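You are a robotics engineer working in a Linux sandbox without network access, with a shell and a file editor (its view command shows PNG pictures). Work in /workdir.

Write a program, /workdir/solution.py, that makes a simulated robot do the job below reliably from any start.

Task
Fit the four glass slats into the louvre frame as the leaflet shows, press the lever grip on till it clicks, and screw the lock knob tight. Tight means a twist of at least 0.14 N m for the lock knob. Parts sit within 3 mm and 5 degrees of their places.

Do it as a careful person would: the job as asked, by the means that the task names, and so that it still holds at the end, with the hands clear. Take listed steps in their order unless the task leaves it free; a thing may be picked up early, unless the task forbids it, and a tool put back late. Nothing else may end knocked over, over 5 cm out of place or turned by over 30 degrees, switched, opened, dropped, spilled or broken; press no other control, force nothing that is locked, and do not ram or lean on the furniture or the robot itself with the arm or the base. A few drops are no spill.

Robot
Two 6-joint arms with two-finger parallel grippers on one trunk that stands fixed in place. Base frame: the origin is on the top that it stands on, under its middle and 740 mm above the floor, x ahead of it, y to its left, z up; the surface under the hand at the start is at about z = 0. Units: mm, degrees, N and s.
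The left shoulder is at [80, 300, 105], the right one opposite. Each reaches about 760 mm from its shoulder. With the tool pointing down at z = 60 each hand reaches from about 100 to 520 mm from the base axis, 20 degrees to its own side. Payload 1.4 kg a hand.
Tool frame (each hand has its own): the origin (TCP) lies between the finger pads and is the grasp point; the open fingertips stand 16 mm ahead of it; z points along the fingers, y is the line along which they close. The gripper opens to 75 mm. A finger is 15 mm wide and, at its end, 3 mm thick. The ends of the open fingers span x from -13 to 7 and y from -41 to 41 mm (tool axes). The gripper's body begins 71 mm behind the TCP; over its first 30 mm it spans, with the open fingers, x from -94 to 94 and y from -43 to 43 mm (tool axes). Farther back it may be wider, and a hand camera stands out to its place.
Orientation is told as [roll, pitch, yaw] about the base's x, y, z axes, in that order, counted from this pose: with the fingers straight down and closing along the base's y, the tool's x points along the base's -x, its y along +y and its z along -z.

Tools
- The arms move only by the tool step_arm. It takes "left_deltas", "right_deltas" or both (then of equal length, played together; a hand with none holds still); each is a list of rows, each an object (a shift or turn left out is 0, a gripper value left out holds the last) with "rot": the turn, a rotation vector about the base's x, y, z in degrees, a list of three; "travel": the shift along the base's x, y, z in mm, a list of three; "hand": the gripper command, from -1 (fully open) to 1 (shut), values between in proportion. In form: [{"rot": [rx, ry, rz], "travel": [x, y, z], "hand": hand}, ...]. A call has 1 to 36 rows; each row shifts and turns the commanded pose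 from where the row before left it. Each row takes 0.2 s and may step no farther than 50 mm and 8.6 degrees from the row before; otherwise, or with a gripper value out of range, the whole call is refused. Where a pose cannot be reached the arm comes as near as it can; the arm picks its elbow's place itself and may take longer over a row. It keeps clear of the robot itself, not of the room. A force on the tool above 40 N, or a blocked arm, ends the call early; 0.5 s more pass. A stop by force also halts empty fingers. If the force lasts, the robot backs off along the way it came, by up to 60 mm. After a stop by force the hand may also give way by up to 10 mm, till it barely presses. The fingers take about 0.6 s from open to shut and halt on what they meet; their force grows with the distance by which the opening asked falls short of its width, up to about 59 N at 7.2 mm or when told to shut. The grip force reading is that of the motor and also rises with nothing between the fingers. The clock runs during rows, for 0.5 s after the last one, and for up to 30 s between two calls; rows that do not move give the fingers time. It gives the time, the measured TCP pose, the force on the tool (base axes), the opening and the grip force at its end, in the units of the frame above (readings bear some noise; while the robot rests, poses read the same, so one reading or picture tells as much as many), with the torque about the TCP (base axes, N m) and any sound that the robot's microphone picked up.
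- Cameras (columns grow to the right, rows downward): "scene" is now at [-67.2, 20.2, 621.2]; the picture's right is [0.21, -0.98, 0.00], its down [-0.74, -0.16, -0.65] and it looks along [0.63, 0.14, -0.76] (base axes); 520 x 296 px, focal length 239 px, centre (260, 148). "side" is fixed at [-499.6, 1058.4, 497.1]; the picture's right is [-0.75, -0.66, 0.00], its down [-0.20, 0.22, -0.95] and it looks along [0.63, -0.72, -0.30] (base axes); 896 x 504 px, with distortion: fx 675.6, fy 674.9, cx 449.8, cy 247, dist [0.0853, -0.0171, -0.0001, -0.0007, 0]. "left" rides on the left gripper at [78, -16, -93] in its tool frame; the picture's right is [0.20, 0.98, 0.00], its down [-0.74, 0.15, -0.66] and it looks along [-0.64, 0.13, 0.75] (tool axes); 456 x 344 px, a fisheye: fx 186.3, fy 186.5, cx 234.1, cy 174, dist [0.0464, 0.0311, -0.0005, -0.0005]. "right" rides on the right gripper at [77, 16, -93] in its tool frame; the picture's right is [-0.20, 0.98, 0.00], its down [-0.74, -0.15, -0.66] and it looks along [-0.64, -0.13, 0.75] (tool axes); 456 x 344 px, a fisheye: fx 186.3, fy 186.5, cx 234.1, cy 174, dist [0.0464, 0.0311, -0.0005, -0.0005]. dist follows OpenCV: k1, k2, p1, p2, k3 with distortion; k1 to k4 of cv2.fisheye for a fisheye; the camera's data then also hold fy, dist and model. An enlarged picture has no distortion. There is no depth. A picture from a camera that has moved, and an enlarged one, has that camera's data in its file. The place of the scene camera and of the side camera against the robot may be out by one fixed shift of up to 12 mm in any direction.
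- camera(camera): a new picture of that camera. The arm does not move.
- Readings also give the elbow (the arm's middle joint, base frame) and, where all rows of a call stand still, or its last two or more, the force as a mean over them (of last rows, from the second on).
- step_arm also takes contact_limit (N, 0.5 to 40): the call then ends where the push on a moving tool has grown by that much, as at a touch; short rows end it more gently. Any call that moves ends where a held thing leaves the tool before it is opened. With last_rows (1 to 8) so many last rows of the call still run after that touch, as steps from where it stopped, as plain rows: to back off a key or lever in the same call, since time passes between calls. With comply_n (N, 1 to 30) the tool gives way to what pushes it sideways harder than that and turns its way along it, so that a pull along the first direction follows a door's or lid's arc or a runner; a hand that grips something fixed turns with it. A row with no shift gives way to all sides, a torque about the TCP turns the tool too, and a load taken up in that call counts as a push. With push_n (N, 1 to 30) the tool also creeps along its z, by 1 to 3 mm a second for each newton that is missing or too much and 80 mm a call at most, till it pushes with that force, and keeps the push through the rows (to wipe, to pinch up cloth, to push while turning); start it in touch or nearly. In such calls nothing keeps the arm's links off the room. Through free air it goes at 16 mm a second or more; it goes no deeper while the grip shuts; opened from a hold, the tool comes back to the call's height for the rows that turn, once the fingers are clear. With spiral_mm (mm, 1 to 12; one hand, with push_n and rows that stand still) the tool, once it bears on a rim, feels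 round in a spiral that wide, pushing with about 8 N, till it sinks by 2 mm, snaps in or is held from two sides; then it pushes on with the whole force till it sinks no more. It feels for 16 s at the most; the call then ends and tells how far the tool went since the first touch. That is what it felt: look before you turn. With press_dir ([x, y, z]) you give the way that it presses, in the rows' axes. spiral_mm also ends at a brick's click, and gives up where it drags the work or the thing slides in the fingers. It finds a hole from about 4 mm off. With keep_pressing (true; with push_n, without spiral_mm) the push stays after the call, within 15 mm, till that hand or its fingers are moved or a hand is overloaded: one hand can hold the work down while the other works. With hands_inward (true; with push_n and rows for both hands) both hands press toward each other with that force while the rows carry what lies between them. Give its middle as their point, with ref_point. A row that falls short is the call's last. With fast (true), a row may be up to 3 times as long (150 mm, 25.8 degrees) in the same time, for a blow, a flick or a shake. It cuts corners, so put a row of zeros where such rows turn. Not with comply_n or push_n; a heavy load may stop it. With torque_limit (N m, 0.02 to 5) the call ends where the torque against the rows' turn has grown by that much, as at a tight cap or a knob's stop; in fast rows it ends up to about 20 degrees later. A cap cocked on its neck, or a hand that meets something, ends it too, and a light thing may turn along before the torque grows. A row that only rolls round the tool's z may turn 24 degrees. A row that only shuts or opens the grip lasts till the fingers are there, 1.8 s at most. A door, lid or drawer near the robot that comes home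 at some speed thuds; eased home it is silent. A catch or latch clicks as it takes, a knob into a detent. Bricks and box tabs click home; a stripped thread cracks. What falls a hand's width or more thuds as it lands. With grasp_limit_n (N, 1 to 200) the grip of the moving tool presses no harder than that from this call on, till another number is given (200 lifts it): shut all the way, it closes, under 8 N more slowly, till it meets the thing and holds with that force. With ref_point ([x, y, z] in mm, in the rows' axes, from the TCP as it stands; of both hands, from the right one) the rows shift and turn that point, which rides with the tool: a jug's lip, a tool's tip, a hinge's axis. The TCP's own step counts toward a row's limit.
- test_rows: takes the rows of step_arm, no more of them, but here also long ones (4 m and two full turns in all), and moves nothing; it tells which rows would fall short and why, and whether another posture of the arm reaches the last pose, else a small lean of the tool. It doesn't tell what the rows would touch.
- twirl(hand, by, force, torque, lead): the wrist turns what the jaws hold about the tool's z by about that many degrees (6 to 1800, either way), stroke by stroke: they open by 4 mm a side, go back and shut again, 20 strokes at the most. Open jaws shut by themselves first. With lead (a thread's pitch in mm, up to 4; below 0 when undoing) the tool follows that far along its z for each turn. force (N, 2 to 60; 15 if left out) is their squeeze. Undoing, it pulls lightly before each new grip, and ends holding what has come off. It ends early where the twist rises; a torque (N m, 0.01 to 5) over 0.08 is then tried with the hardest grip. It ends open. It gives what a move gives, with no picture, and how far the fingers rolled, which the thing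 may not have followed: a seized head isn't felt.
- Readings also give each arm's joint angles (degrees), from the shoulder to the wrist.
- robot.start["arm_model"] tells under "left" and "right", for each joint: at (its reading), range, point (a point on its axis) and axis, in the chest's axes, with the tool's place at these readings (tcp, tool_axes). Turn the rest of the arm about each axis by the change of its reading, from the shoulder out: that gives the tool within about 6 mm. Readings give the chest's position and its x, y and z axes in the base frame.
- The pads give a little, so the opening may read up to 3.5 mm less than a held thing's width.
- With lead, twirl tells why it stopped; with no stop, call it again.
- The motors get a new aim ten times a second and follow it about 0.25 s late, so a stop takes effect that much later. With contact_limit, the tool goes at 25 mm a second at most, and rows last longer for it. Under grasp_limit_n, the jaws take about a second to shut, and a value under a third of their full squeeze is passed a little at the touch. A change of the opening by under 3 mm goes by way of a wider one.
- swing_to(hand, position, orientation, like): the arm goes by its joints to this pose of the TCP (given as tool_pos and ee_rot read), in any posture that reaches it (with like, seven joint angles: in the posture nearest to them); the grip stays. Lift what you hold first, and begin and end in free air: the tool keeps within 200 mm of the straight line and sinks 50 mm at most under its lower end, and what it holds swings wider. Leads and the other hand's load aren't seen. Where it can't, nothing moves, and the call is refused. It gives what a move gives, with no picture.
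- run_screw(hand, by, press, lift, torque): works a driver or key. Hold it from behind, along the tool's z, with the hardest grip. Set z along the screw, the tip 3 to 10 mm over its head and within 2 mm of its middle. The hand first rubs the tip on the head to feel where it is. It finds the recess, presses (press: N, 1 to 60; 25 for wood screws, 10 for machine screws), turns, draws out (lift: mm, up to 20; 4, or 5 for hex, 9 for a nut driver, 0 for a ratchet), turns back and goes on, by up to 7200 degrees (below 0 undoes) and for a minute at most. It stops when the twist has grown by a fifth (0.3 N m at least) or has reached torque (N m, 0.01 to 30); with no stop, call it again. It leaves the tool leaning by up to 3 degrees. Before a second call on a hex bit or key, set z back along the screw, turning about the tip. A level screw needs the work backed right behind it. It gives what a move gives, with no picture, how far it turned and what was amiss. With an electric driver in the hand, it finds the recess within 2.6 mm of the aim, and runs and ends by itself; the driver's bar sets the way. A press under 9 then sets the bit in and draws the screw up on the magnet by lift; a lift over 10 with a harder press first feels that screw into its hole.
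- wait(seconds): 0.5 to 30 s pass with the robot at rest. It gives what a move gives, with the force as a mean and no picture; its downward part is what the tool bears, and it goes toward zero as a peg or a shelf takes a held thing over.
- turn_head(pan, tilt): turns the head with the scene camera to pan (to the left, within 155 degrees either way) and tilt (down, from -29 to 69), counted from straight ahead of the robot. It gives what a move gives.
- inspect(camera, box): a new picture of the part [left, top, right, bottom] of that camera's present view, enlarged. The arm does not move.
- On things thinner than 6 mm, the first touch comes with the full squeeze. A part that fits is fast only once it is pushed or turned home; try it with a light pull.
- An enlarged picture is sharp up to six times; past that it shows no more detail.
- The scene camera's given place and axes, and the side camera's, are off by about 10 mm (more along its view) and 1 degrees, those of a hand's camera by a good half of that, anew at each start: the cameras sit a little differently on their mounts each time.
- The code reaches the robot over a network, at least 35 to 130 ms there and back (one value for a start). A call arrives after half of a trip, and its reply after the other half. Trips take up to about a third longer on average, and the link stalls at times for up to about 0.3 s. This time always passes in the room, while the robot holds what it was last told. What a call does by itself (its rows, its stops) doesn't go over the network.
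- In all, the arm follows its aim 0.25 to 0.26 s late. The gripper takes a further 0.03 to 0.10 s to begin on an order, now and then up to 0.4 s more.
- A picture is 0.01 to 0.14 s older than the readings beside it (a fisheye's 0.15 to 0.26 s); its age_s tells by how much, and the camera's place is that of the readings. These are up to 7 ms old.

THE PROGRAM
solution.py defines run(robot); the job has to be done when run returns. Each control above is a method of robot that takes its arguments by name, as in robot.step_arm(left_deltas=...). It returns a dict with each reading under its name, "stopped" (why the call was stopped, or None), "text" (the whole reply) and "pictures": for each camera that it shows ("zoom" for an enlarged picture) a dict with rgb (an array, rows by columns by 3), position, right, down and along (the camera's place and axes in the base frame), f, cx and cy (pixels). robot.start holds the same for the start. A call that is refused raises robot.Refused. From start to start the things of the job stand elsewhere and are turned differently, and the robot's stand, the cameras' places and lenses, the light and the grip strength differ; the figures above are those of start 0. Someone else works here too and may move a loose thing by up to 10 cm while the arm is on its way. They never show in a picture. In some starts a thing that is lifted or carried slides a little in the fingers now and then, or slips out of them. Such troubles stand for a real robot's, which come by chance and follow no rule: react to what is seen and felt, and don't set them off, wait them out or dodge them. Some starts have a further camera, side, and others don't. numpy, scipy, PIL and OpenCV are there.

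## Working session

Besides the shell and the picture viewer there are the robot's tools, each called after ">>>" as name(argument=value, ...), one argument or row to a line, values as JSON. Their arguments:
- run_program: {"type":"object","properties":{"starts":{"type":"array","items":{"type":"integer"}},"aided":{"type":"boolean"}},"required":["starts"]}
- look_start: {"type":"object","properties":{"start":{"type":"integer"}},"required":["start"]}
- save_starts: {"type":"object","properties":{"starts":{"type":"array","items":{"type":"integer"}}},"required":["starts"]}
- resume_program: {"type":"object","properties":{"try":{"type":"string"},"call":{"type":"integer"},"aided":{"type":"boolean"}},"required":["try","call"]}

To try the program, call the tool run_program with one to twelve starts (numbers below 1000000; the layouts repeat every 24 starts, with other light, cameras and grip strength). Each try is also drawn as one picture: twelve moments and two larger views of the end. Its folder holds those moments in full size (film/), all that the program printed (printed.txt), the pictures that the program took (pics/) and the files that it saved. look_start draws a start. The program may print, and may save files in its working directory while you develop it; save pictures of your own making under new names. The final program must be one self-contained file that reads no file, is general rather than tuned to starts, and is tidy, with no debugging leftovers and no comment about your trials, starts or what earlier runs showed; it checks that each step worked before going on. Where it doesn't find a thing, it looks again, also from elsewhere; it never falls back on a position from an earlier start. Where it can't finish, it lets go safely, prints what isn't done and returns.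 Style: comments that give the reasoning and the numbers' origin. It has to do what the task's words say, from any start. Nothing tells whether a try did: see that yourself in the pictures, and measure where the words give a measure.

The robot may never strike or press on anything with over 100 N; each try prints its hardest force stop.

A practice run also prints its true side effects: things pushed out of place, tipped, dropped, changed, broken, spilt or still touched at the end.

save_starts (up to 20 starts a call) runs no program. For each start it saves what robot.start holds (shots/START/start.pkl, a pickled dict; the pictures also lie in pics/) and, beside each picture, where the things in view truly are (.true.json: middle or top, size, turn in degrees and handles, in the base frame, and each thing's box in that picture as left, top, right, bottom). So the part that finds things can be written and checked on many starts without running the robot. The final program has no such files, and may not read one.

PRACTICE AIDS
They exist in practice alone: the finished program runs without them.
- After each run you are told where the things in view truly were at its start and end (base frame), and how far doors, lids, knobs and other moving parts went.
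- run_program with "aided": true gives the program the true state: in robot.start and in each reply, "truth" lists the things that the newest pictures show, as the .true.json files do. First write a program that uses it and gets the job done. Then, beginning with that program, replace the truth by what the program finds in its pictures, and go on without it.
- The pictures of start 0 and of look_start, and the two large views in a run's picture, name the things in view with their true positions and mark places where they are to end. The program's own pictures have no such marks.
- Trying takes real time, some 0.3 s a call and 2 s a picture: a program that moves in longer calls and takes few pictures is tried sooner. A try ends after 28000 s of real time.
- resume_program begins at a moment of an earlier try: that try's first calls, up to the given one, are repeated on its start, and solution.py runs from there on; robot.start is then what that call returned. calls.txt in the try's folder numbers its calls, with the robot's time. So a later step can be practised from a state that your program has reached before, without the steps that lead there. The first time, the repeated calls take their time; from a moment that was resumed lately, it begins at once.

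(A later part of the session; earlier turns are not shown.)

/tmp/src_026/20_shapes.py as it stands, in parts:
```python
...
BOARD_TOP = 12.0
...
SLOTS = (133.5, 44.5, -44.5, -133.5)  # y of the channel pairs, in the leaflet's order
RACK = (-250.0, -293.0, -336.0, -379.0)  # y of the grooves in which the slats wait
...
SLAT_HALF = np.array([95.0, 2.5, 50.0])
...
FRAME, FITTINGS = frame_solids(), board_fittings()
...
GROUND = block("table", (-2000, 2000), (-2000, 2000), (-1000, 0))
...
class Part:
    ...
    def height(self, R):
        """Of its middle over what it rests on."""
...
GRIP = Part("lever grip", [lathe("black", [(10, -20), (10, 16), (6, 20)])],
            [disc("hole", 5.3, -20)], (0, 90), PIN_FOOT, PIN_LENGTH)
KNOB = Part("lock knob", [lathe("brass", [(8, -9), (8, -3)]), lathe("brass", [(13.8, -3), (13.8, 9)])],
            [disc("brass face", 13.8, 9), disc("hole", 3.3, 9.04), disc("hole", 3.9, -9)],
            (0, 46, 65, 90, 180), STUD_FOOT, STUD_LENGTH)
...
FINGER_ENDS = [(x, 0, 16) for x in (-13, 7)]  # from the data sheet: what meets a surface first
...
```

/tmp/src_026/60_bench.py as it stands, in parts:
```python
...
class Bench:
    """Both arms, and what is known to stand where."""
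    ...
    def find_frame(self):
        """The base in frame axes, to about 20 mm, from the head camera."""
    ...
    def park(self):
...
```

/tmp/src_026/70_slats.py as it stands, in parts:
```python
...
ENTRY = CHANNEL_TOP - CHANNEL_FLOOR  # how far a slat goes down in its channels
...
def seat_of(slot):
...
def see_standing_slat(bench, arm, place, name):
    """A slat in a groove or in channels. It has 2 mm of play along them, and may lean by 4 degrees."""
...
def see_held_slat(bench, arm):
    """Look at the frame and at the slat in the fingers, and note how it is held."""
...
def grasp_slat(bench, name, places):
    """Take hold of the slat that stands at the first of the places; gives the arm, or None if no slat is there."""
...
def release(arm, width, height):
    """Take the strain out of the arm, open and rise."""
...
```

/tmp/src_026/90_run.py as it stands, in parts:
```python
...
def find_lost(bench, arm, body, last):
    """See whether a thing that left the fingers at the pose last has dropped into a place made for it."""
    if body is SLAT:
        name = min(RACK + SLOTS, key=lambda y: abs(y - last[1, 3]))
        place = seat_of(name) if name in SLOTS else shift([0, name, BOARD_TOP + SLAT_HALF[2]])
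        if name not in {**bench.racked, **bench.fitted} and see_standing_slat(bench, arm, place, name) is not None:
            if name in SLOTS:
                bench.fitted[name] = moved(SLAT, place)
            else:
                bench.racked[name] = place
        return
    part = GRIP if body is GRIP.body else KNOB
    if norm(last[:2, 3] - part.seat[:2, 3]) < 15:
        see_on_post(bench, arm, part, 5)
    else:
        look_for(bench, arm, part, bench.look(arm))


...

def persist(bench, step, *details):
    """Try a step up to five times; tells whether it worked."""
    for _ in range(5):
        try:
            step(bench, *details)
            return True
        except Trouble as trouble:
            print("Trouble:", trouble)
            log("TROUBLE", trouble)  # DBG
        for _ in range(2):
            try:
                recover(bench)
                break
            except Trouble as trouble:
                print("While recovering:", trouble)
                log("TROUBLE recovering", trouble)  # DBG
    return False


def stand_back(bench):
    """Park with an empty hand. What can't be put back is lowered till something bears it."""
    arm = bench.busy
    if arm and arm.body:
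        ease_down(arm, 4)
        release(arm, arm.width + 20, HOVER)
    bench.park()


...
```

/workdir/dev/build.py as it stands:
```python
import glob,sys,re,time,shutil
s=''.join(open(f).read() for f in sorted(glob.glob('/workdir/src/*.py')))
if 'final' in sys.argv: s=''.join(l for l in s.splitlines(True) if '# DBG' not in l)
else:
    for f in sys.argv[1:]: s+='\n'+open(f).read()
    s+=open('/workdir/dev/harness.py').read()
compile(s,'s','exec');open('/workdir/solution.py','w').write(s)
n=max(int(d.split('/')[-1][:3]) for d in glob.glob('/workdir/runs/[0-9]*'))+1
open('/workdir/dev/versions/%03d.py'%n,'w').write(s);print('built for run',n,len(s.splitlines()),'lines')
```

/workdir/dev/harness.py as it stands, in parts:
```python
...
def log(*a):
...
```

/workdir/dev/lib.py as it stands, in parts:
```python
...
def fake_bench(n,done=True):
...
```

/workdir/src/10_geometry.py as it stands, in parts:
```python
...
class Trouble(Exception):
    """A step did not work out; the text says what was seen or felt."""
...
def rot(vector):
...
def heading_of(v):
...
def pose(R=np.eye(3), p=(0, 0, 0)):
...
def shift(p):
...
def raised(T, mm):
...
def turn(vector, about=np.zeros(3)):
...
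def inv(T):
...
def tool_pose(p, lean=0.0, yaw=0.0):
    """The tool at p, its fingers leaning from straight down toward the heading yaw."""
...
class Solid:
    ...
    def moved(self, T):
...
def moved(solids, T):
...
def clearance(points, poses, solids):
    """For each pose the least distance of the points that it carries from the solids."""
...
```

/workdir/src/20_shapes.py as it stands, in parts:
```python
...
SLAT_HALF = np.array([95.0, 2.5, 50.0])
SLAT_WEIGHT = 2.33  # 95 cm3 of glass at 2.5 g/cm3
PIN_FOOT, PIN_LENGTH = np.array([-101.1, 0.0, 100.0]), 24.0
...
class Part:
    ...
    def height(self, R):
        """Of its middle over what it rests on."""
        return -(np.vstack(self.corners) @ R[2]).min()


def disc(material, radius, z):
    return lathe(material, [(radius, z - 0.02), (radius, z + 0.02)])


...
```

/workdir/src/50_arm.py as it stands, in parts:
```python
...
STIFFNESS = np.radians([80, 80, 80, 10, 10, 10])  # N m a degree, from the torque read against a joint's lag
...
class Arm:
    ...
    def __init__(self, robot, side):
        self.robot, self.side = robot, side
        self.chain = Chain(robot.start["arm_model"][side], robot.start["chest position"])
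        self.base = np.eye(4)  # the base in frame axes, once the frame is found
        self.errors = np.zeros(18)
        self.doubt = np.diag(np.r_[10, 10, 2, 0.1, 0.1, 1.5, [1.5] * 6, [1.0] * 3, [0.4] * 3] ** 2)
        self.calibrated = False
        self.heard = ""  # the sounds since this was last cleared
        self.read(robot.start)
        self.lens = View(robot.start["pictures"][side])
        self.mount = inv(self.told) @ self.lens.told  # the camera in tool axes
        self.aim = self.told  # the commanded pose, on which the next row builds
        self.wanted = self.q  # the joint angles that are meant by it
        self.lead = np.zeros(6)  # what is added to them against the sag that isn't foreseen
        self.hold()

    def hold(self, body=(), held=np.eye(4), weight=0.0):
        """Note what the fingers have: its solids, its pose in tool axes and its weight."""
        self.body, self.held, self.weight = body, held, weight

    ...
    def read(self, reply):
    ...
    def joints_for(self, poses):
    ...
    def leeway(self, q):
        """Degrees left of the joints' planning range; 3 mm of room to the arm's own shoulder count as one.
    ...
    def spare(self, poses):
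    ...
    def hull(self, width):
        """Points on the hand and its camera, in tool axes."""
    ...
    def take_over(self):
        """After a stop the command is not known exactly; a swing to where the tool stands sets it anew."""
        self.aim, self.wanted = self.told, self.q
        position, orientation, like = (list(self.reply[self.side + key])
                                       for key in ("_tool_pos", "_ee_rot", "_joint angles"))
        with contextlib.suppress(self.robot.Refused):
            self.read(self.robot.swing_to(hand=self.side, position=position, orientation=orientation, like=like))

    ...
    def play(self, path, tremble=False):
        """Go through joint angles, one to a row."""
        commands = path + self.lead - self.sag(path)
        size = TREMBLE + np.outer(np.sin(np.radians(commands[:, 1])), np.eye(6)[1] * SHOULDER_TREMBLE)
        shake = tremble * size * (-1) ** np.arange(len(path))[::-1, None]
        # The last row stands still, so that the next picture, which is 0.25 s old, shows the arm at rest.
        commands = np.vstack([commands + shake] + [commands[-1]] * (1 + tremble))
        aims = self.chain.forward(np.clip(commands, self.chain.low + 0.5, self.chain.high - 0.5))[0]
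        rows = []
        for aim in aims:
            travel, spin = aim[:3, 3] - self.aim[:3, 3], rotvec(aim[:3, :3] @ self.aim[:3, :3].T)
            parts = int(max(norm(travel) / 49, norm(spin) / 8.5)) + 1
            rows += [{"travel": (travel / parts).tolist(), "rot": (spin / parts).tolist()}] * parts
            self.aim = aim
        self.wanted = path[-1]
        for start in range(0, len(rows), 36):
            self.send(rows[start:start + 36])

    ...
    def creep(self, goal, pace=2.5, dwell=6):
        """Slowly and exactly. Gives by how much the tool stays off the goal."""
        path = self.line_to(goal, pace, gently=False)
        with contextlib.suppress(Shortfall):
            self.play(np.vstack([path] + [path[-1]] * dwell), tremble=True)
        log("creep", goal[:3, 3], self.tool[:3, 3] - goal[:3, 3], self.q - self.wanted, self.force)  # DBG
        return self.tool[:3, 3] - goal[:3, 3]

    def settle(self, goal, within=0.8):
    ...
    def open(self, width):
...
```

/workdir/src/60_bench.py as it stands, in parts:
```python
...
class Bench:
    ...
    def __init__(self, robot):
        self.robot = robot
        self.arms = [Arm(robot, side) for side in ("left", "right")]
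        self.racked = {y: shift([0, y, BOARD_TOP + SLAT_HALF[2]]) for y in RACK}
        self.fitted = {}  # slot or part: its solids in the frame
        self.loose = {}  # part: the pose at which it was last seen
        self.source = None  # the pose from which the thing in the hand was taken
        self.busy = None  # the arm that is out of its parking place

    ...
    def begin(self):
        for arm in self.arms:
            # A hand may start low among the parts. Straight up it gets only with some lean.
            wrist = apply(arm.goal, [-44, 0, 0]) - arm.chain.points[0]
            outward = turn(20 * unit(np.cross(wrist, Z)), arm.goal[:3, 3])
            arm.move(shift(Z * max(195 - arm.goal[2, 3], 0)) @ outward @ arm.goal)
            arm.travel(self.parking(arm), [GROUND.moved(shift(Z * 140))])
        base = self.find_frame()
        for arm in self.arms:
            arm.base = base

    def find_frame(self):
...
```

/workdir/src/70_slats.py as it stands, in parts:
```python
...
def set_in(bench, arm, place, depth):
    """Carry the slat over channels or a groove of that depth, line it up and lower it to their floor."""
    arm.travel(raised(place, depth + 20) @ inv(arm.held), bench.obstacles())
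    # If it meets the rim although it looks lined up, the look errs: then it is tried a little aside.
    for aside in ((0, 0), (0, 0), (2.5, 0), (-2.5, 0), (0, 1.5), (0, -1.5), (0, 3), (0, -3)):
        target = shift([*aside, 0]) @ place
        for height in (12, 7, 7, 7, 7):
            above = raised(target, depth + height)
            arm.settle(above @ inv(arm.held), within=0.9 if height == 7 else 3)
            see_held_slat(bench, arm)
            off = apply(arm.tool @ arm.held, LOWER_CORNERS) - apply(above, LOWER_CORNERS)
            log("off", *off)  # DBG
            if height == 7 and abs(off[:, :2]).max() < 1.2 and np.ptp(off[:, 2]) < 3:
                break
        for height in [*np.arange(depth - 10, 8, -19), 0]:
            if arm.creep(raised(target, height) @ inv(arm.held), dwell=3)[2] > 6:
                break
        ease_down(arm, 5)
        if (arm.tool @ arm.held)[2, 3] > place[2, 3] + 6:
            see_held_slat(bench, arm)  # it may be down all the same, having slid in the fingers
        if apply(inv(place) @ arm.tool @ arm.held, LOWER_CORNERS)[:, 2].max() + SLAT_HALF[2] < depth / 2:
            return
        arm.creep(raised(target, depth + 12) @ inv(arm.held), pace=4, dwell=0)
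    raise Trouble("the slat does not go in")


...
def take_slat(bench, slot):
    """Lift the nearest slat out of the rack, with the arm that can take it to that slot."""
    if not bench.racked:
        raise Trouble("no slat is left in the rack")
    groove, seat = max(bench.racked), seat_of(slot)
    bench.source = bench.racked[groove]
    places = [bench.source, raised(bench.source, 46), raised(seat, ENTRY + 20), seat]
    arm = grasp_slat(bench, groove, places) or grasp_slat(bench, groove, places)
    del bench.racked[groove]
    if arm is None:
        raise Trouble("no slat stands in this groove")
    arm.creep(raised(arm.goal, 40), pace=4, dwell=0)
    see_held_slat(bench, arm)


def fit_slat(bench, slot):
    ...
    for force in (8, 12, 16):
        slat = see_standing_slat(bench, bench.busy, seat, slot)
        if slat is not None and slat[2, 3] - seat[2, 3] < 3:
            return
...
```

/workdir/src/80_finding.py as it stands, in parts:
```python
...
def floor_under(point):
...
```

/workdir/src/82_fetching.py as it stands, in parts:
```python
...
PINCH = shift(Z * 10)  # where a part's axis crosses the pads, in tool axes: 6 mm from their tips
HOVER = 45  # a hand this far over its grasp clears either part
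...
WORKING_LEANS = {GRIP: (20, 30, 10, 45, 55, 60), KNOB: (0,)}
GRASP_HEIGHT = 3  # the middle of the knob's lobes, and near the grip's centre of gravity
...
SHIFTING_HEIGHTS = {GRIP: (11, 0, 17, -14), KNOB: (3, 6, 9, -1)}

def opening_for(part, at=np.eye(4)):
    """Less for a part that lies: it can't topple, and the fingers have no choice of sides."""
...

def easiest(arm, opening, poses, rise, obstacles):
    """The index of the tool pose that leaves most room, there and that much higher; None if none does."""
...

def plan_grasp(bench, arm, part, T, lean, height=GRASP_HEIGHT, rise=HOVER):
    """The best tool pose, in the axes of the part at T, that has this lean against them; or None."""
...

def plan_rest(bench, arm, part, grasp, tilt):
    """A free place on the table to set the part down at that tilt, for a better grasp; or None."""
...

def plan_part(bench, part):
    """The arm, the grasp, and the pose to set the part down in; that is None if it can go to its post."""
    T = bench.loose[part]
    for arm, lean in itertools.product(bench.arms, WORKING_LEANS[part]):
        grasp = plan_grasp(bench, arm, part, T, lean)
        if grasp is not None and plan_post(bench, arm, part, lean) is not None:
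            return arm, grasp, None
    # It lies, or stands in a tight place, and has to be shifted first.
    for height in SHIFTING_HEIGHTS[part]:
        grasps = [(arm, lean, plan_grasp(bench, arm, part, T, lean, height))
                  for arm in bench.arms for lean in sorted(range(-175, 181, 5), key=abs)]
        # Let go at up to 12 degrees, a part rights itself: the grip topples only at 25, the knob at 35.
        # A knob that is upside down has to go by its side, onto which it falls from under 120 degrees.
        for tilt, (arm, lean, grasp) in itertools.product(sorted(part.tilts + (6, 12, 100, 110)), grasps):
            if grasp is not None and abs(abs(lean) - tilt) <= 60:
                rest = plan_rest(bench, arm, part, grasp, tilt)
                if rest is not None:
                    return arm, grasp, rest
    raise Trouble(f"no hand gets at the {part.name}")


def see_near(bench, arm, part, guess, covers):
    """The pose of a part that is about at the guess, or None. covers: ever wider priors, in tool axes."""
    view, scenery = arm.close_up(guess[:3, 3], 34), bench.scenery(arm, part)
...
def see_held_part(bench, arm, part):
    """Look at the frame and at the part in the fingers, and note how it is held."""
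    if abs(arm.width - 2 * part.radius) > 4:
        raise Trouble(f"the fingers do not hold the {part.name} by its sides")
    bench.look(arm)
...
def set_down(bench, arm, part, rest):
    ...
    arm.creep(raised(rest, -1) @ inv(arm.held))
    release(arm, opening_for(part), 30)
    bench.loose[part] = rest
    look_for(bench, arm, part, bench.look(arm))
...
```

```bash
cd /workdir; python3 - <<'E'
import sys; sys.path.insert(0,'dev'); from ed import sub
s=open('src/82_fetching.py').read()
a=s.index('def opening_for(part'); b=s.index('def easiest(')
s=s[:a]+'''def opening_for(part, at=np.eye(4), grasp=np.eye(4)):
    """Less for a part that lies: it can't topple, and the fingers have little choice of sides."""
    return part.span(grasp[:3, 1]) + (16 if abs(at[2, 2]) > 0.9 else 9)


def grasps_round(lean, height=GRASP_HEIGHT):
    """Tool poses in a part's axes, from all headings."""
    return np.array([tool_pose(Z * height, lean, yaw) @ inv(PINCH) for yaw in range(0, 360, 10)])


def grasps_by_the_ends():
    return np.array([turn(Z * yaw) @ turn(X * side) @ inv(PINCH) for yaw in range(0, 360, 10) for side in (90, -90)])


'''+s[b:]
a=s.index('def plan_grasp('); b=s.index('def plan_rest(')
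s=s[:a]+'''def plan_grasp(bench, arm, part, T, grasps, rise=HOVER):
    """The best of the grasps for the part at T, lifted so that the fingertips clear the floor; or None."""
    poses = T @ grasps
    lowest = (poses[:, 2, :3] @ np.transpose(FINGER_ENDS)).min(1) + poses[:, 2, 3]
    poses[:, 2, 3] += np.clip(floor_under(T[:3, 3]) + 2.5 - lowest, 0, 5)
    posts = FRAME[-4:]  # a part's own post is inside it
    obstacles = [solid for solid in bench.obstacles(part) if solid not in posts]
    index = easiest(arm, opening_for(part, T, grasps[0]), poses, rise, obstacles)
    return None if index is None else inv(T) @ poses[index]


def plan_post(bench, arm, part, lean):
    """The grasp from the best heading at the post."""
    return plan_grasp(bench, arm, part, part.seat, grasps_round(lean), rise=part.post_length + 12)


'''+s[b:]
a=s.index('def plan_part('); b=s.index('def see_near(')
s=s[:a]+'''def plan_part(bench, part):
    """The arm, the grasp, and the pose to set the part down in; that is None if it can go to its post."""
    T = bench.loose[part]
    for arm, lean in itertools.product(bench.arms, WORKING_LEANS[part]):
        grasp = plan_grasp(bench, arm, part, T, grasps_round(lean))
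        if grasp is not None and plan_post(bench, arm, part, lean) is not None:
            return arm, grasp, None
    # It lies, or stands in a tight place, and has to be shifted first. Along a wall only its ends are free.
    leans = sorted(range(-175, 181, 5), key=abs)
    families = [{lean: grasps_round(lean, height) for lean in leans} for height in SHIFTING_HEIGHTS[part]]
    for family in families + [{90: grasps_by_the_ends()}]:
        plans = [(arm, lean, plan_grasp(bench, arm, part, T, family[lean])) for arm in bench.arms for lean in family]
        # Let go at up to 12 degrees, a part rights itself: the grip topples only at 25, the knob at 35.
        # A knob that is upside down has to go by its side, onto which it falls from under 120 degrees.
        for tilt, (arm, lean, grasp) in itertools.product(sorted(part.tilts + (6, 12, 100, 110, 116)), plans):
            if grasp is not None and abs(abs(lean) - tilt) <= 60:
                rest = plan_rest(bench, arm, part, grasp, tilt)
                if rest is not None:
                    return arm, grasp, rest
    raise Trouble(f"no hand gets at the {part.name}")


'''+s[b:]
open('src/82_fetching.py','w').write(s)
sub('82',("""    if abs(arm.width - 2 * part.radius) > 4:
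        raise Trouble(f"the fingers do not hold the {part.name} by its sides")""","""    if abs(arm.width - part.span(arm.held[1, :3])) > 4:
        raise Trouble(f"the fingers do not hold the {part.name} as planned")"""),
("    release(arm, opening_for(part), 30)\n    bench.loose[part] = rest","    release(arm, arm.width + 17, 30)\n    bench.loose[part] = rest"))
sub('20',("""        return -(np.vstack(self.corners) @ R[2]).min()
""","""        return -(np.vstack(self.corners) @ R[2]).min()

    def span(self, direction):
        \"\"\"The opening of fingers that close on it about along that direction: they square it.\"\"\"
        return 2 * (self.half if abs(direction[2]) > 0.7 else self.radius)
"""))
sub('50',("""        self.wanted = self.q  # the joint angles that are meant by it
""","""        self.wanted = self.q  # the joint angles that are meant by it
        self.strain = 0  # how far past them the joints are commanded in order to bear on something
"""),
("        self.aim, self.wanted = self.told, self.q\n","        self.aim, self.wanted, self.strain = self.told, self.q, 0\n"),
("        self.wanted = path[-1]\n","        self.wanted, self.strain = path[-1], 0\n"),
("""        with contextlib.suppress(Shortfall):
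            self.play(np.linspace(self.wanted, self.q + load / STIFFNESS, 5)[[1, 2, 3, 4, 4, 4, 4]], tremble=True)
""","""        with contextlib.suppress(Shortfall):
            ramp = np.linspace(self.wanted + self.strain, self.q + load / STIFFNESS, 5)
            self.play(ramp[[1, 2, 3, 4, 4, 4, 4]], tremble=True)
            self.wanted, self.strain = self.q, self.wanted - self.q
"""))
sub('70',("""            see_held_slat(bench, arm)  # it may be down all the same, having slid in the fingers
""","""            with contextlib.suppress(Trouble):  # deep in the frame, its rail may hide the slat
                see_held_slat(bench, arm)  # it may be down all the same, having slid in the fingers
"""))
E
grep -n "goal" src/8*.py src/9*.py src/7*.py src/6*.py
(timeout 400 python3 dev/stress.py 2 60 near > /tmp/s2.txt 2>&1 &) ; timeout 400 python3 dev/stress.py 3 60 edge > /tmp/s3.txt 2>&1; sleep 15; grep -v ^OK /tmp/s2.txt /tmp/s3.txt; python3 /tmp/t3.py
```

```text
src/84_fastening.py:50:            arm.settle(arm.goal, within=2)
src/84_fastening.py:122:    yaw = middle + rotvec(arm.goal[:3, :3] @ round_knob(offset, middle)[:3, :3].T)[2]
src/70_slats.py:179:    arm.creep(raised(arm.goal, 40), pace=4, dwell=0)
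src/60_bench.py:37:            wrist = apply(arm.goal, [-44, 0, 0]) - arm.chain.points[0]
src/60_bench.py:38:            outward = turn(20 * unit(np.cross(wrist, Z)), arm.goal[:3, 3])
src/60_bench.py:39:            arm.move(shift(Z * max(195 - arm.goal[2, 3], 0)) @ outward @ arm.goal)
/tmp/s2.txt:BAD 6 [315. 140.] knob [-54. 395.] 180 301 ['l l140 ->(-70,360) t180', 'l l140 ->(-70,360) t180', 'l l140 ->(-70,360) t180', 'l l140 ->(-70,360) t180', 'l l140 ->(-70,360) t180'] 40.0
/tmp/s2.txt:BAD 5 [365.  90.] knob [ 31. 382.] 180 164 ['l l140 ->(-70,360) t180', 'l l140 ->(-70,360) t180', 'l l140 ->(-70,360) t180', 'l l140 ->(-70,360) t180', 'l l140 ->(-70,360) t180'] 41.9
/tmp/s2.txt:BAD 20 [365. 190.] knob [-94. 330.] 180 31 ['l l150 ->(-130,360) t180', 'l l140 ->(-130,360) t180', 'l l140 ->(-130,360) t180', 'l l140 ->(-130,360) t180', 'l l140 ->(-130,360) t180'] 42.9
/tmp/s2.txt:BAD 4 [315. 290.] knob [102. 265.] 180 262 ['l l140 ->(-130,360) t180', 'l l140 ->(-130,360) t180', 'l l140 ->(-130,360) t180', 'l l140 ->(-130,360) t180', 'l l140 ->(-130,360) t180'] 42.0
/tmp/s2.txt:BAD 17 [315. 140.] knob [-85. 305.] 180 252 ['l l140 ->(-70,360) t180', 'l l140 ->(-70,360) t180', 'l l140 ->(-70,360) t180', 'l l140 ->(-70,360) t180', 'l l140 ->(-70,360) t180'] 42.2
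/tmp/s2.txt:BAD 21 [365. 190.] knob [-116.  363.] 180 171 ['l l140 ->(-130,360) t180', 'l l140 ->(-130,360) t180', 'l l140 ->(-130,360) t180', 'l l140 ->(-130,360) t180', 'l l140 ->(-130,360) t180'] 53.5
/tmp/s3.txt:BAD 11 [315.  90.] knob [  6. 325.] 180 99 ['l l145 ->(-70,360) t180', 'l l140 ->(-10,360) t180', 'l l140 ->(-10,360) t180', 'l l140 ->(-10,360) t180', 'l l140 ->(-10,360) t180'] 35.6
/tmp/s3.txt:BAD 22 [365. 240.] knob [ 37. 324.] 180 19 ['l l170 ->(-130,360) t180', 'l l140 ->(-130,360) t180', 'l l140 ->(-130,360) t180', 'l l140 ->(-130,360) t180', 'l l140 ->(-130,360) t180'] 34.8
/tmp/s3.txt:BAD 9 [315. 240.] knob [ 30. 328.] 180 127 ['l l165 ->(-130,360) t180', 'l l140 ->(-130,360) t180', 'l l140 ->(-130,360) t180', 'l l140 ->(-130,360) t180', 'l l140 ->(-130,360) t180'] 42.6
/tmp/s3.txt:BAD 4 [315. 290.] knob [-134.  329.] 180 327 ['l l140 ->(-130,360) t180', 'l l140 ->(-130,360) t180', 'l l140 ->(-130,360) t180', 'l l140 ->(-130,360) t180', 'l l140 ->(-130,360) t180'] 38.0
/tmp/s3.txt:BAD 3 [365. 190.] grip [-12. 329.] 90 312 ['NONE'] 5.5
0 [365. 190.] ['grip l l65 ->(-130,360) t12', 'grip l l20 ', 'knob l l40 ->(-130,360) t0', 'knob l l0 '] [  43.94 -136.06] 4.4
1 [365. 190.] ['grip l l20 ', 'knob l l75 ->(-130,360) t46', 'knob l l15 ->(-130,360) t0', 'knob l l0 '] [  43.93 -136.07] 4.3
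2 [365. 190.] ['grip l l20 ', 'knob l l0 '] [  43.93 -136.07] 0.2
3 [365. 190.] ['grip l l20 ', 'knob l l0 '] [  43.93 -136.07] 0.2
4 [315. 290.] ['grip l l20 ', 'knob l l5 ->(-130,360) t0', 'knob l l0 '] [  55.01 -124.99] 2.7
5 [365.  90.] ['grip l l20 ', 'knob l l0 '] [  32.69 -147.31] 0.2
6 [315. 140.] ['grip l l20 ', 'knob l l0 '] [  29.65 -150.35] 0.2
7 [315. 190.] ['grip l l70 ->(-130,360) t90', 'grip l l60 ', 'knob l l0 '] [  35.47 -144.53] 2.7
8 [315. 240.] ['grip l l75 ->(-130,360) t90', 'grip l l60 ', 'knob l l0 '] [  43.6 -136.4] 2.0
9 [315. 240.] ['grip l l20 ', 'knob l l0 '] [  43.54 -136.46] 0.1
10 [365. 290.] ['grip l l20 ', 'knob l l0 '] [  62.68 -117.32] 0.1
11 [315.  90.] ['grip l l20 ', 'knob l l0 '] [  25.38 -154.62] 0.1
12 [365. 190.] ['grip l l20 ', 'knob l l0 '] [  43.96 -136.04] 0.1
13 [365. 140.] ['grip l l20 ', 'knob l l0 '] [  37.6 -142.4] 0.1
14 [365.  90.] ['grip l l20 ', 'knob l l0 '] [  32.66 -147.34] 0.1
15 [365. 190.] ['grip l l20 ', 'knob l l0 '] [  43.93 -136.07] 0.1
16 [365. 190.] ['grip l l65 ->(-130,360) t12', 'grip l l20 ', 'knob l l0 '] [  43.97 -136.03] 1.9
17 [315. 140.] ['grip l l20 ', 'knob l l0 '] [  29.62 -150.38] 0.1
18 [315. 190.] ['grip l l20 ', 'knob l l0 '] [  35.5 -144.5] 0.1
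19 [365. 140.] ['grip l l0 ->(-70,360) t0', 'grip l l20 ', 'knob l l0 '] [  37.61 -142.39] 2.6
20 [365. 190.] ['grip l l20 ', 'knob l l0 '] [  43.93 -136.07] 0.2
21 [365. 190.] ['grip l l0 ->(-130,360) t0', 'grip l l20 ', 'knob l l0 '] [  43.93 -136.07] 2.6
22 [365. 240.] ['grip l l20 ', 'knob l l0 '] [  52.19 -127.81] 0.2
23 [365. 190.] ['grip l l20 ', 'knob l l0 '] [  43.94 -136.06] 0.2
```

```bash
cd /workdir; python3 - <<'E'
exec(open('/workdir/dev/lib.py').read())
b,P,F=fake_bench(21);del b.loose[GRIP];b.fitted[GRIP]=moved(GRIP.body,GRIP.seat);arm=b.arms[0]
T=pose(rot(Y*180),(-130,360,9));b.loose[KNOB]=T
for lean in range(-175,181,5):
    g=plan_grasp(b,arm,KNOB,T,grasps_round(lean))
    if g is not None: print(lean,arm.joints_for(T@g)[0],[t for t in (90,100,110,116,130,180) if plan_rest(b,arm,KNOB,g,t) is not None],(g@PINCH)[:3,3])
print(arm.chain.low,arm.chain.high)
for l in range(-50,60,10):
    Tl=tool_pose((-130,360,14),l,58)@inv(PINCH);q=arm.joints_for(np.array([Tl,raised(Tl,45)]));print(l,q[0],arm.leeway(q),clearance(arm.hull(40)[arm.hull(40)[:,2]<-20],Tl,[GROUND]))
E
```

```text
-175 [-55.45  16.24 109.93  48.84  90.4    4.53] [180] [ 0.    0.   -0.09]
-170 [-55.23  11.65 115.42  42.97  90.83   4.7 ] [180] [-0.    0.   -0.62]
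-165 [-54.98   7.16 120.86  37.03  91.3    4.85] [180] [ 0.    0.   -1.11]
-160 [-54.7    2.82 126.26  31.    91.81   4.98] [180] [ 0.    0.   -1.53]
-155 [-54.39  -1.37 131.63  24.85  92.37   5.08] [180] [ 0.  -0.  -1.9]
-150 [-54.06  -5.33 136.99  18.47  92.97   5.15] [180] [-0. -0. -2.]
-145 [-56.39  -9.02 142.33  11.86  86.34  -5.24] [180] [ 0.  0. -2.]
-140 [-56.8  -12.38 147.62   4.96  85.64  -5.22] [180] [ 0.  0. -2.]
145 [-78.34  30.44 104.94  63.01  59.68  56.63] [180] [ 0.  0. -2.]
150 [-76.73  27.18 106.7   60.68  63.48  59.82] [180] [-0. -0. -2.]
155 [-73.3   28.38 102.1   63.88  69.32  54.07] [180] [ 0. -0. -2.]
160 [-69.85  28.65  99.21  65.27  74.78  48.38] [180] [ 0. -0. -2.]
165 [-66.5   27.92  98.14  64.94  79.74  42.5 ] [180] [ 0. -0. -2.]
170 [-59.83  29.1   94.6   65.7   86.57  19.89] [130, 180] [ 0.    0.   -1.67]
175 [-55.84  25.61  98.55  60.83  89.64   4.15] [130, 180] [-0.   -0.   -0.61]
180 [-55.66  20.94 104.39  54.67  90.     4.34] [180] [ 0.  -0.   0.5]
[-148.    -88.     13.77  -88.      2.   -118.  ] [173. 118. 175.  88. 178. 118.]
-50 [-56.06  74.89  36.28 118.81  88.52   1.24] [-35.81 -44.42] [-11.73]
-40 [-56.    61.84  53.83 104.31  88.71   1.54] [-21.31 -29.62] [8.63]
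-30 [-55.9   50.64  67.72  91.62  88.95   1.82] [ -8.62 -17.2 ] [22.53]
-20 [-55.77  40.18  80.28  79.53  89.24   2.09] [ 3.47 -5.43] [30.83]
-10 [-55.61  30.17  92.16  67.66  89.59   2.35] [15.34  6.07] [38.61]
0 [-55.4   20.54 103.62  55.84  90.     2.6 ] [27.16 17.47] [45.65]
10 [-55.15  11.27 114.8   43.94  90.5    2.81] [36.94 28.89] [47.42]
20 [-54.83   2.45 125.78  31.79  91.08   2.98] [31.45 32.84] [44.83]
30 [-54.45  -5.73 136.6   19.19  91.78   3.08] [22.4 27.5] [41.3]
40 [-53.98 -12.93 147.26   5.75  92.58   3.08] [11.74 19.37] [20.2]
50 [-53.43 -18.35 157.74  -9.3   93.5    2.94] [1.26 8.89] [-3.47]
```

```bash
cd /workdir; python3 - <<'E'
exec(open('/workdir/dev/lib.py').read())
b,P,F=fake_bench(21);del b.loose[GRIP];b.fitted[GRIP]=moved(GRIP.body,GRIP.seat);arm=b.arms[0];part=KNOB
T=pose(rot(Y*180),(-130,360,9));b.loose[KNOB]=T
grasp=plan_grasp(b,arm,KNOB,T,grasps_round(145));tilt=110
R = rot(Y * tilt) @ rot(-Z * heading_of(grasp[:3, 2]))
for spot in ((-130,360),(-70,360)):
  rests = np.array([pose(rot(Z * yaw) @ R, [*spot, part.height(R)]) for yaw in range(0, 360, 10)])
  either = grasps_round(tilt - 30)[0], turn(Z * 180) @ grasps_round(30 - tilt)[0]
  for a in (*either,grasp): print(arm.spare(raised(rests @ a, HOVER)).round().astype(int))
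  h=arm.hull(44)
  print(clearance(h[h[:,2]<-20],rests@grasp,b.obstacles(KNOB)).round().astype(int))
E
```

```text
[-100  -97  -98  -98  -99 -100 -104 -114 -123  -73  -77  -95  -95  -95  -99  -99  -99  -85  -81  -78 -119 -121 -123 -124 -124 -123 -121 -118  -80  -83  -80  -89 -145 -133 -122 -111]
[-111 -114 -116 -119 -121 -122 -122 -122  -74  -79 -166 -160 -153 -148 -142 -137  -99  -99  -99 -114 -108 -101 -100 -101 -102 -103 -103 -103 -103 -114 -127  -77  -84 -106 -108 -109]
[ 37  34  30  27  24  24  25  26  28  30  34  38  30  23  13   1  -9 -19 -28 -36 -44 -51 -58 -65 -65 -58 -51 -44 -36 -28 -19  -9   1  13  23  30]
[30 30 30 30 30 30 23 11  4  6  8 15 23 23 23 23 23 26 30 30 30 33 35 35 35 35 35 35 35 35 35 35 35 33 30 30]
[ -93  -88  -89  -89  -90 -101 -111 -120  -72  -76  -80  -99  -99  -99  -99  -99  -99 -101  -93 -106 -110 -113 -114 -114 -114 -111 -109  -89  -92  -79  -88 -147 -136 -126 -115 -104]
[-103 -106 -108 -111 -112 -113 -113  -73  -77 -169 -162 -156  -99  -99  -99  -99  -99  -99  -99  -99  -99  -94  -88  -91  -93  -93  -93 -104 -116 -128  -77  -84  -96  -98  -99 -101]
[ 42  38  35  33  32  32  33  34  37  41  39  32  24  15   5  -6 -16 -25 -34 -42 -49 -56 -63 -66 -59 -52 -44 -37 -28 -19 -10   1  12  21  29  37]
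[30 30 29 23 23 20 11  5  3  6  8 15 13  9  9 23 23 26 30 30 30 33 35 35 35 35 35 35 35 35 35 35 35 33 30 30]
```

```bash
cd /workdir; python3 - <<'E'
import sys; sys.path.insert(0,'dev'); from ed import sub
sub('82',("""    R = rot(Y * tilt) @ rot(-Z * heading_of(grasp[:3, 2]))  # tilted so that the hand leans less
""","""    R, spin = rot(Y * tilt), turn(-Z * heading_of(grasp[:3, 2]))  # it is tilted so that the hand leans less
"""),
("rests @ grasp, HOVER, bench.obstacles(part))\n        if index is not None:\n            return rests[index]","rests @ spin @ grasp, HOVER, bench.obstacles(part))\n        if index is not None:\n            return rests[index] @ spin"),
("(6, 12, 100, 110, 116)","(6, 12, 100, 110)"))
E
(timeout 400 python3 dev/stress.py 2 60 near > /tmp/s2.txt 2>&1 &) ; timeout 400 python3 dev/stress.py 3 60 edge > /tmp/s3.txt 2>&1; sleep 15; grep -v ^OK /tmp/s2.txt /tmp/s3.txt; grep ^OK /tmp/s2.txt | head -5; python3 /tmp/t3.py | grep -e '->'
```

```text
/tmp/s2.txt:bad 0 of 60
/tmp/s3.txt:BAD 3 [365. 190.] grip [-12. 329.] 90 312 ['NONE'] 5.4
/tmp/s3.txt:bad 1 of 60
OK  2 [365. 190.] knob [-13. 255.] 180 122 ['l l135 ->(-130,360) t100', 'l l70 ->(-130,360) t46', 'l l10 ->(-130,360) t0', 'l l0 '] 7.7
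OK  6 [315. 140.] knob [-54. 395.] 180 301 ['l l140 ->(-70,360) t100', 'l l80 ->(-70,360) t46', 'l l15 ->(-70,360) t0', 'l l0 '] 6.6
OK  5 [365.  90.] knob [ 31. 382.] 180 164 ['l l140 ->(-70,360) t100', 'l l75 ->(-70,360) t46', 'l l10 ->(-70,360) t0', 'l l0 '] 6.7
OK  20 [365. 190.] knob [-94. 330.] 180 31 ['l l150 ->(-130,360) t110', 'l l90 ->(-130,360) t46', 'l l15 ->(-130,360) t0', 'l l0 '] 6.0
OK  19 [365. 140.] knob [-83. 235.] 180 198 ['l l135 ->(-100,360) t100', 'l l70 ->(-100,360) t46', 'l l10 ->(-100,360) t0', 'l l0 '] 6.0
0 [365. 190.] ['grip l l65 ->(-130,360) t12', 'grip l l20 ', 'knob l l40 ->(-130,360) t0', 'knob l l0 '] [  43.94 -136.06] 4.2
1 [365. 190.] ['grip l l20 ', 'knob l l75 ->(-130,360) t46', 'knob l l15 ->(-130,360) t0', 'knob l l0 '] [  43.93 -136.07] 4.2
4 [315. 290.] ['grip l l20 ', 'knob l l5 ->(-130,360) t0', 'knob l l0 '] [  55.01 -124.99] 2.8
7 [315. 190.] ['grip l l70 ->(-130,360) t90', 'grip l l60 ', 'knob l l0 '] [  35.47 -144.53] 2.0
8 [315. 240.] ['grip l l75 ->(-130,360) t90', 'grip l l60 ', 'knob l l0 '] [  43.6 -136.4] 1.7
16 [365. 190.] ['grip l l65 ->(-130,360) t12', 'grip l l20 ', 'knob l l0 '] [  43.97 -136.03] 1.6
19 [365. 140.] ['grip l l0 ->(-70,360) t0', 'grip l l20 ', 'knob l l0 '] [  37.61 -142.39] 2.2
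21 [365. 190.] ['grip l l0 ->(-130,360) t0', 'grip l l20 ', 'knob l l0 '] [  43.93 -136.07] 2.3
```

```bash
cd /workdir; python3 - <<'E'
import sys; sys.path.insert(0,'dev'); from ed import sub
sub('50',("""        self.base = np.eye(4)  # the base in frame axes, once the frame is found
        self.errors = np.zeros(18)
        self.doubt = np.diag(np.r_[10, 10, 2, 0.1, 0.1, 1.5, [1.5] * 6, [1.0] * 3, [0.4] * 3] ** 2)
        self.calibrated = False
""","""        self.stand_at(np.eye(4))
"""),
("""    def hold(self, body=()""","""    def stand_at(self, base):
        \"\"\"Note the base's pose in frame axes, and forget what was learnt of the errors.\"\"\"
        self.base, self.errors, self.calibrated = base, np.zeros(18), False
        self.doubt = np.diag(np.r_[10, 10, 2, 0.1, 0.1, 1.5, [1.5] * 6, [1.0] * 3, [0.4] * 3] ** 2)

    def hold(self, body=()"""))
sub('60',("self.racked = {y: shift([0, y, BOARD_TOP + SLAT_HALF[2]]) for y in RACK}","self.racked = dict(GROOVES)  # those that are taken to have a slat"),
("""        base = self.find_frame()
        for arm in self.arms:
            arm.base = base
""","""        self.take_bearings()

    def take_bearings(self):
        self.park()
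        base = self.find_frame()
        for arm in self.arms:
            arm.stand_at(base)
        self.loose = {}
"""))
sub('20',("SLAT_WEIGHT = ","GROOVES = {y: shift([0, y, BOARD_TOP + SLAT_HALF[2]]) for y in RACK}  # the poses of slats in the rack\nSLAT_WEIGHT = "))
sub('70',("""    if not bench.racked:
        raise Trouble("no slat is left in the rack")
    groove, seat = max(bench.racked), seat_of(slot)
    bench.source = bench.racked[groove]
    places = [bench.source, raised(bench.source, 46), raised(seat, ENTRY + 20), seat]
    arm = grasp_slat(bench, groove, places) or grasp_slat(bench, groove, places)
    del bench.racked[groove]
    if arm is None:
        raise Trouble("no slat stands in this groove")
    arm.creep(raised(arm.goal, 40), pace=4, dwell=0)
    see_held_slat(bench, arm)
""","""    while bench.racked:
        groove, seat = max(bench.racked), seat_of(slot)
        bench.source = GROOVES[groove]
        places = [bench.source, raised(bench.source, 46), raised(seat, ENTRY + 20), seat]
        arm = grasp_slat(bench, groove, places) or grasp_slat(bench, groove, places)
        del bench.racked[groove]
        if arm is not None:
            arm.creep(raised(arm.goal, 40), pace=4, dwell=0)
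            return see_held_slat(bench, arm)
    bench.racked = dict(GROOVES)  # the next try looks into every groove again
    raise Trouble("no slat is seen in the rack")
"""),
("        slat = see_standing_slat(bench, bench.busy, seat, slot)\n","        slat = see_standing_slat(bench, bench.busy, seat, slot) if bench.busy else None\n"))
s=open('src/90_run.py').read()
a=s.index('def persist(');b=s.index('def stand_back(')
s=s[:a]+'''def attempt(bench, step, *details):
    """Tells whether the step worked."""
    try:
        step(bench, *details)
        return True
    except (Trouble, ValueError, cv2.error) as trouble:  # a useless picture may also upset the numerics
        print("Trouble:", trouble)
        log("TROUBLE", step.__name__, repr(trouble))  # DBG
        return False


def persist(bench, step, *details):
    """Try a step up to six times; tells whether it worked."""
    for count in range(1, 7):
        if attempt(bench, step, *details):
            return True
        clear = attempt(bench, recover) or attempt(bench, recover)
        if clear and count in (2, 4):
            attempt(bench, Bench.take_bearings)  # the frame itself may have been moved
    return False


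'''+s[b:]
open('src/90_run.py','w').write(s)
sub('90',("place = seat_of(name) if name in SLOTS else shift([0, name, BOARD_TOP + SLAT_HALF[2]])","place = GROOVES.get(name, seat_of(name))"))
E
python3 dev/build.py
```

```text
built for run 27 1846 lines
```

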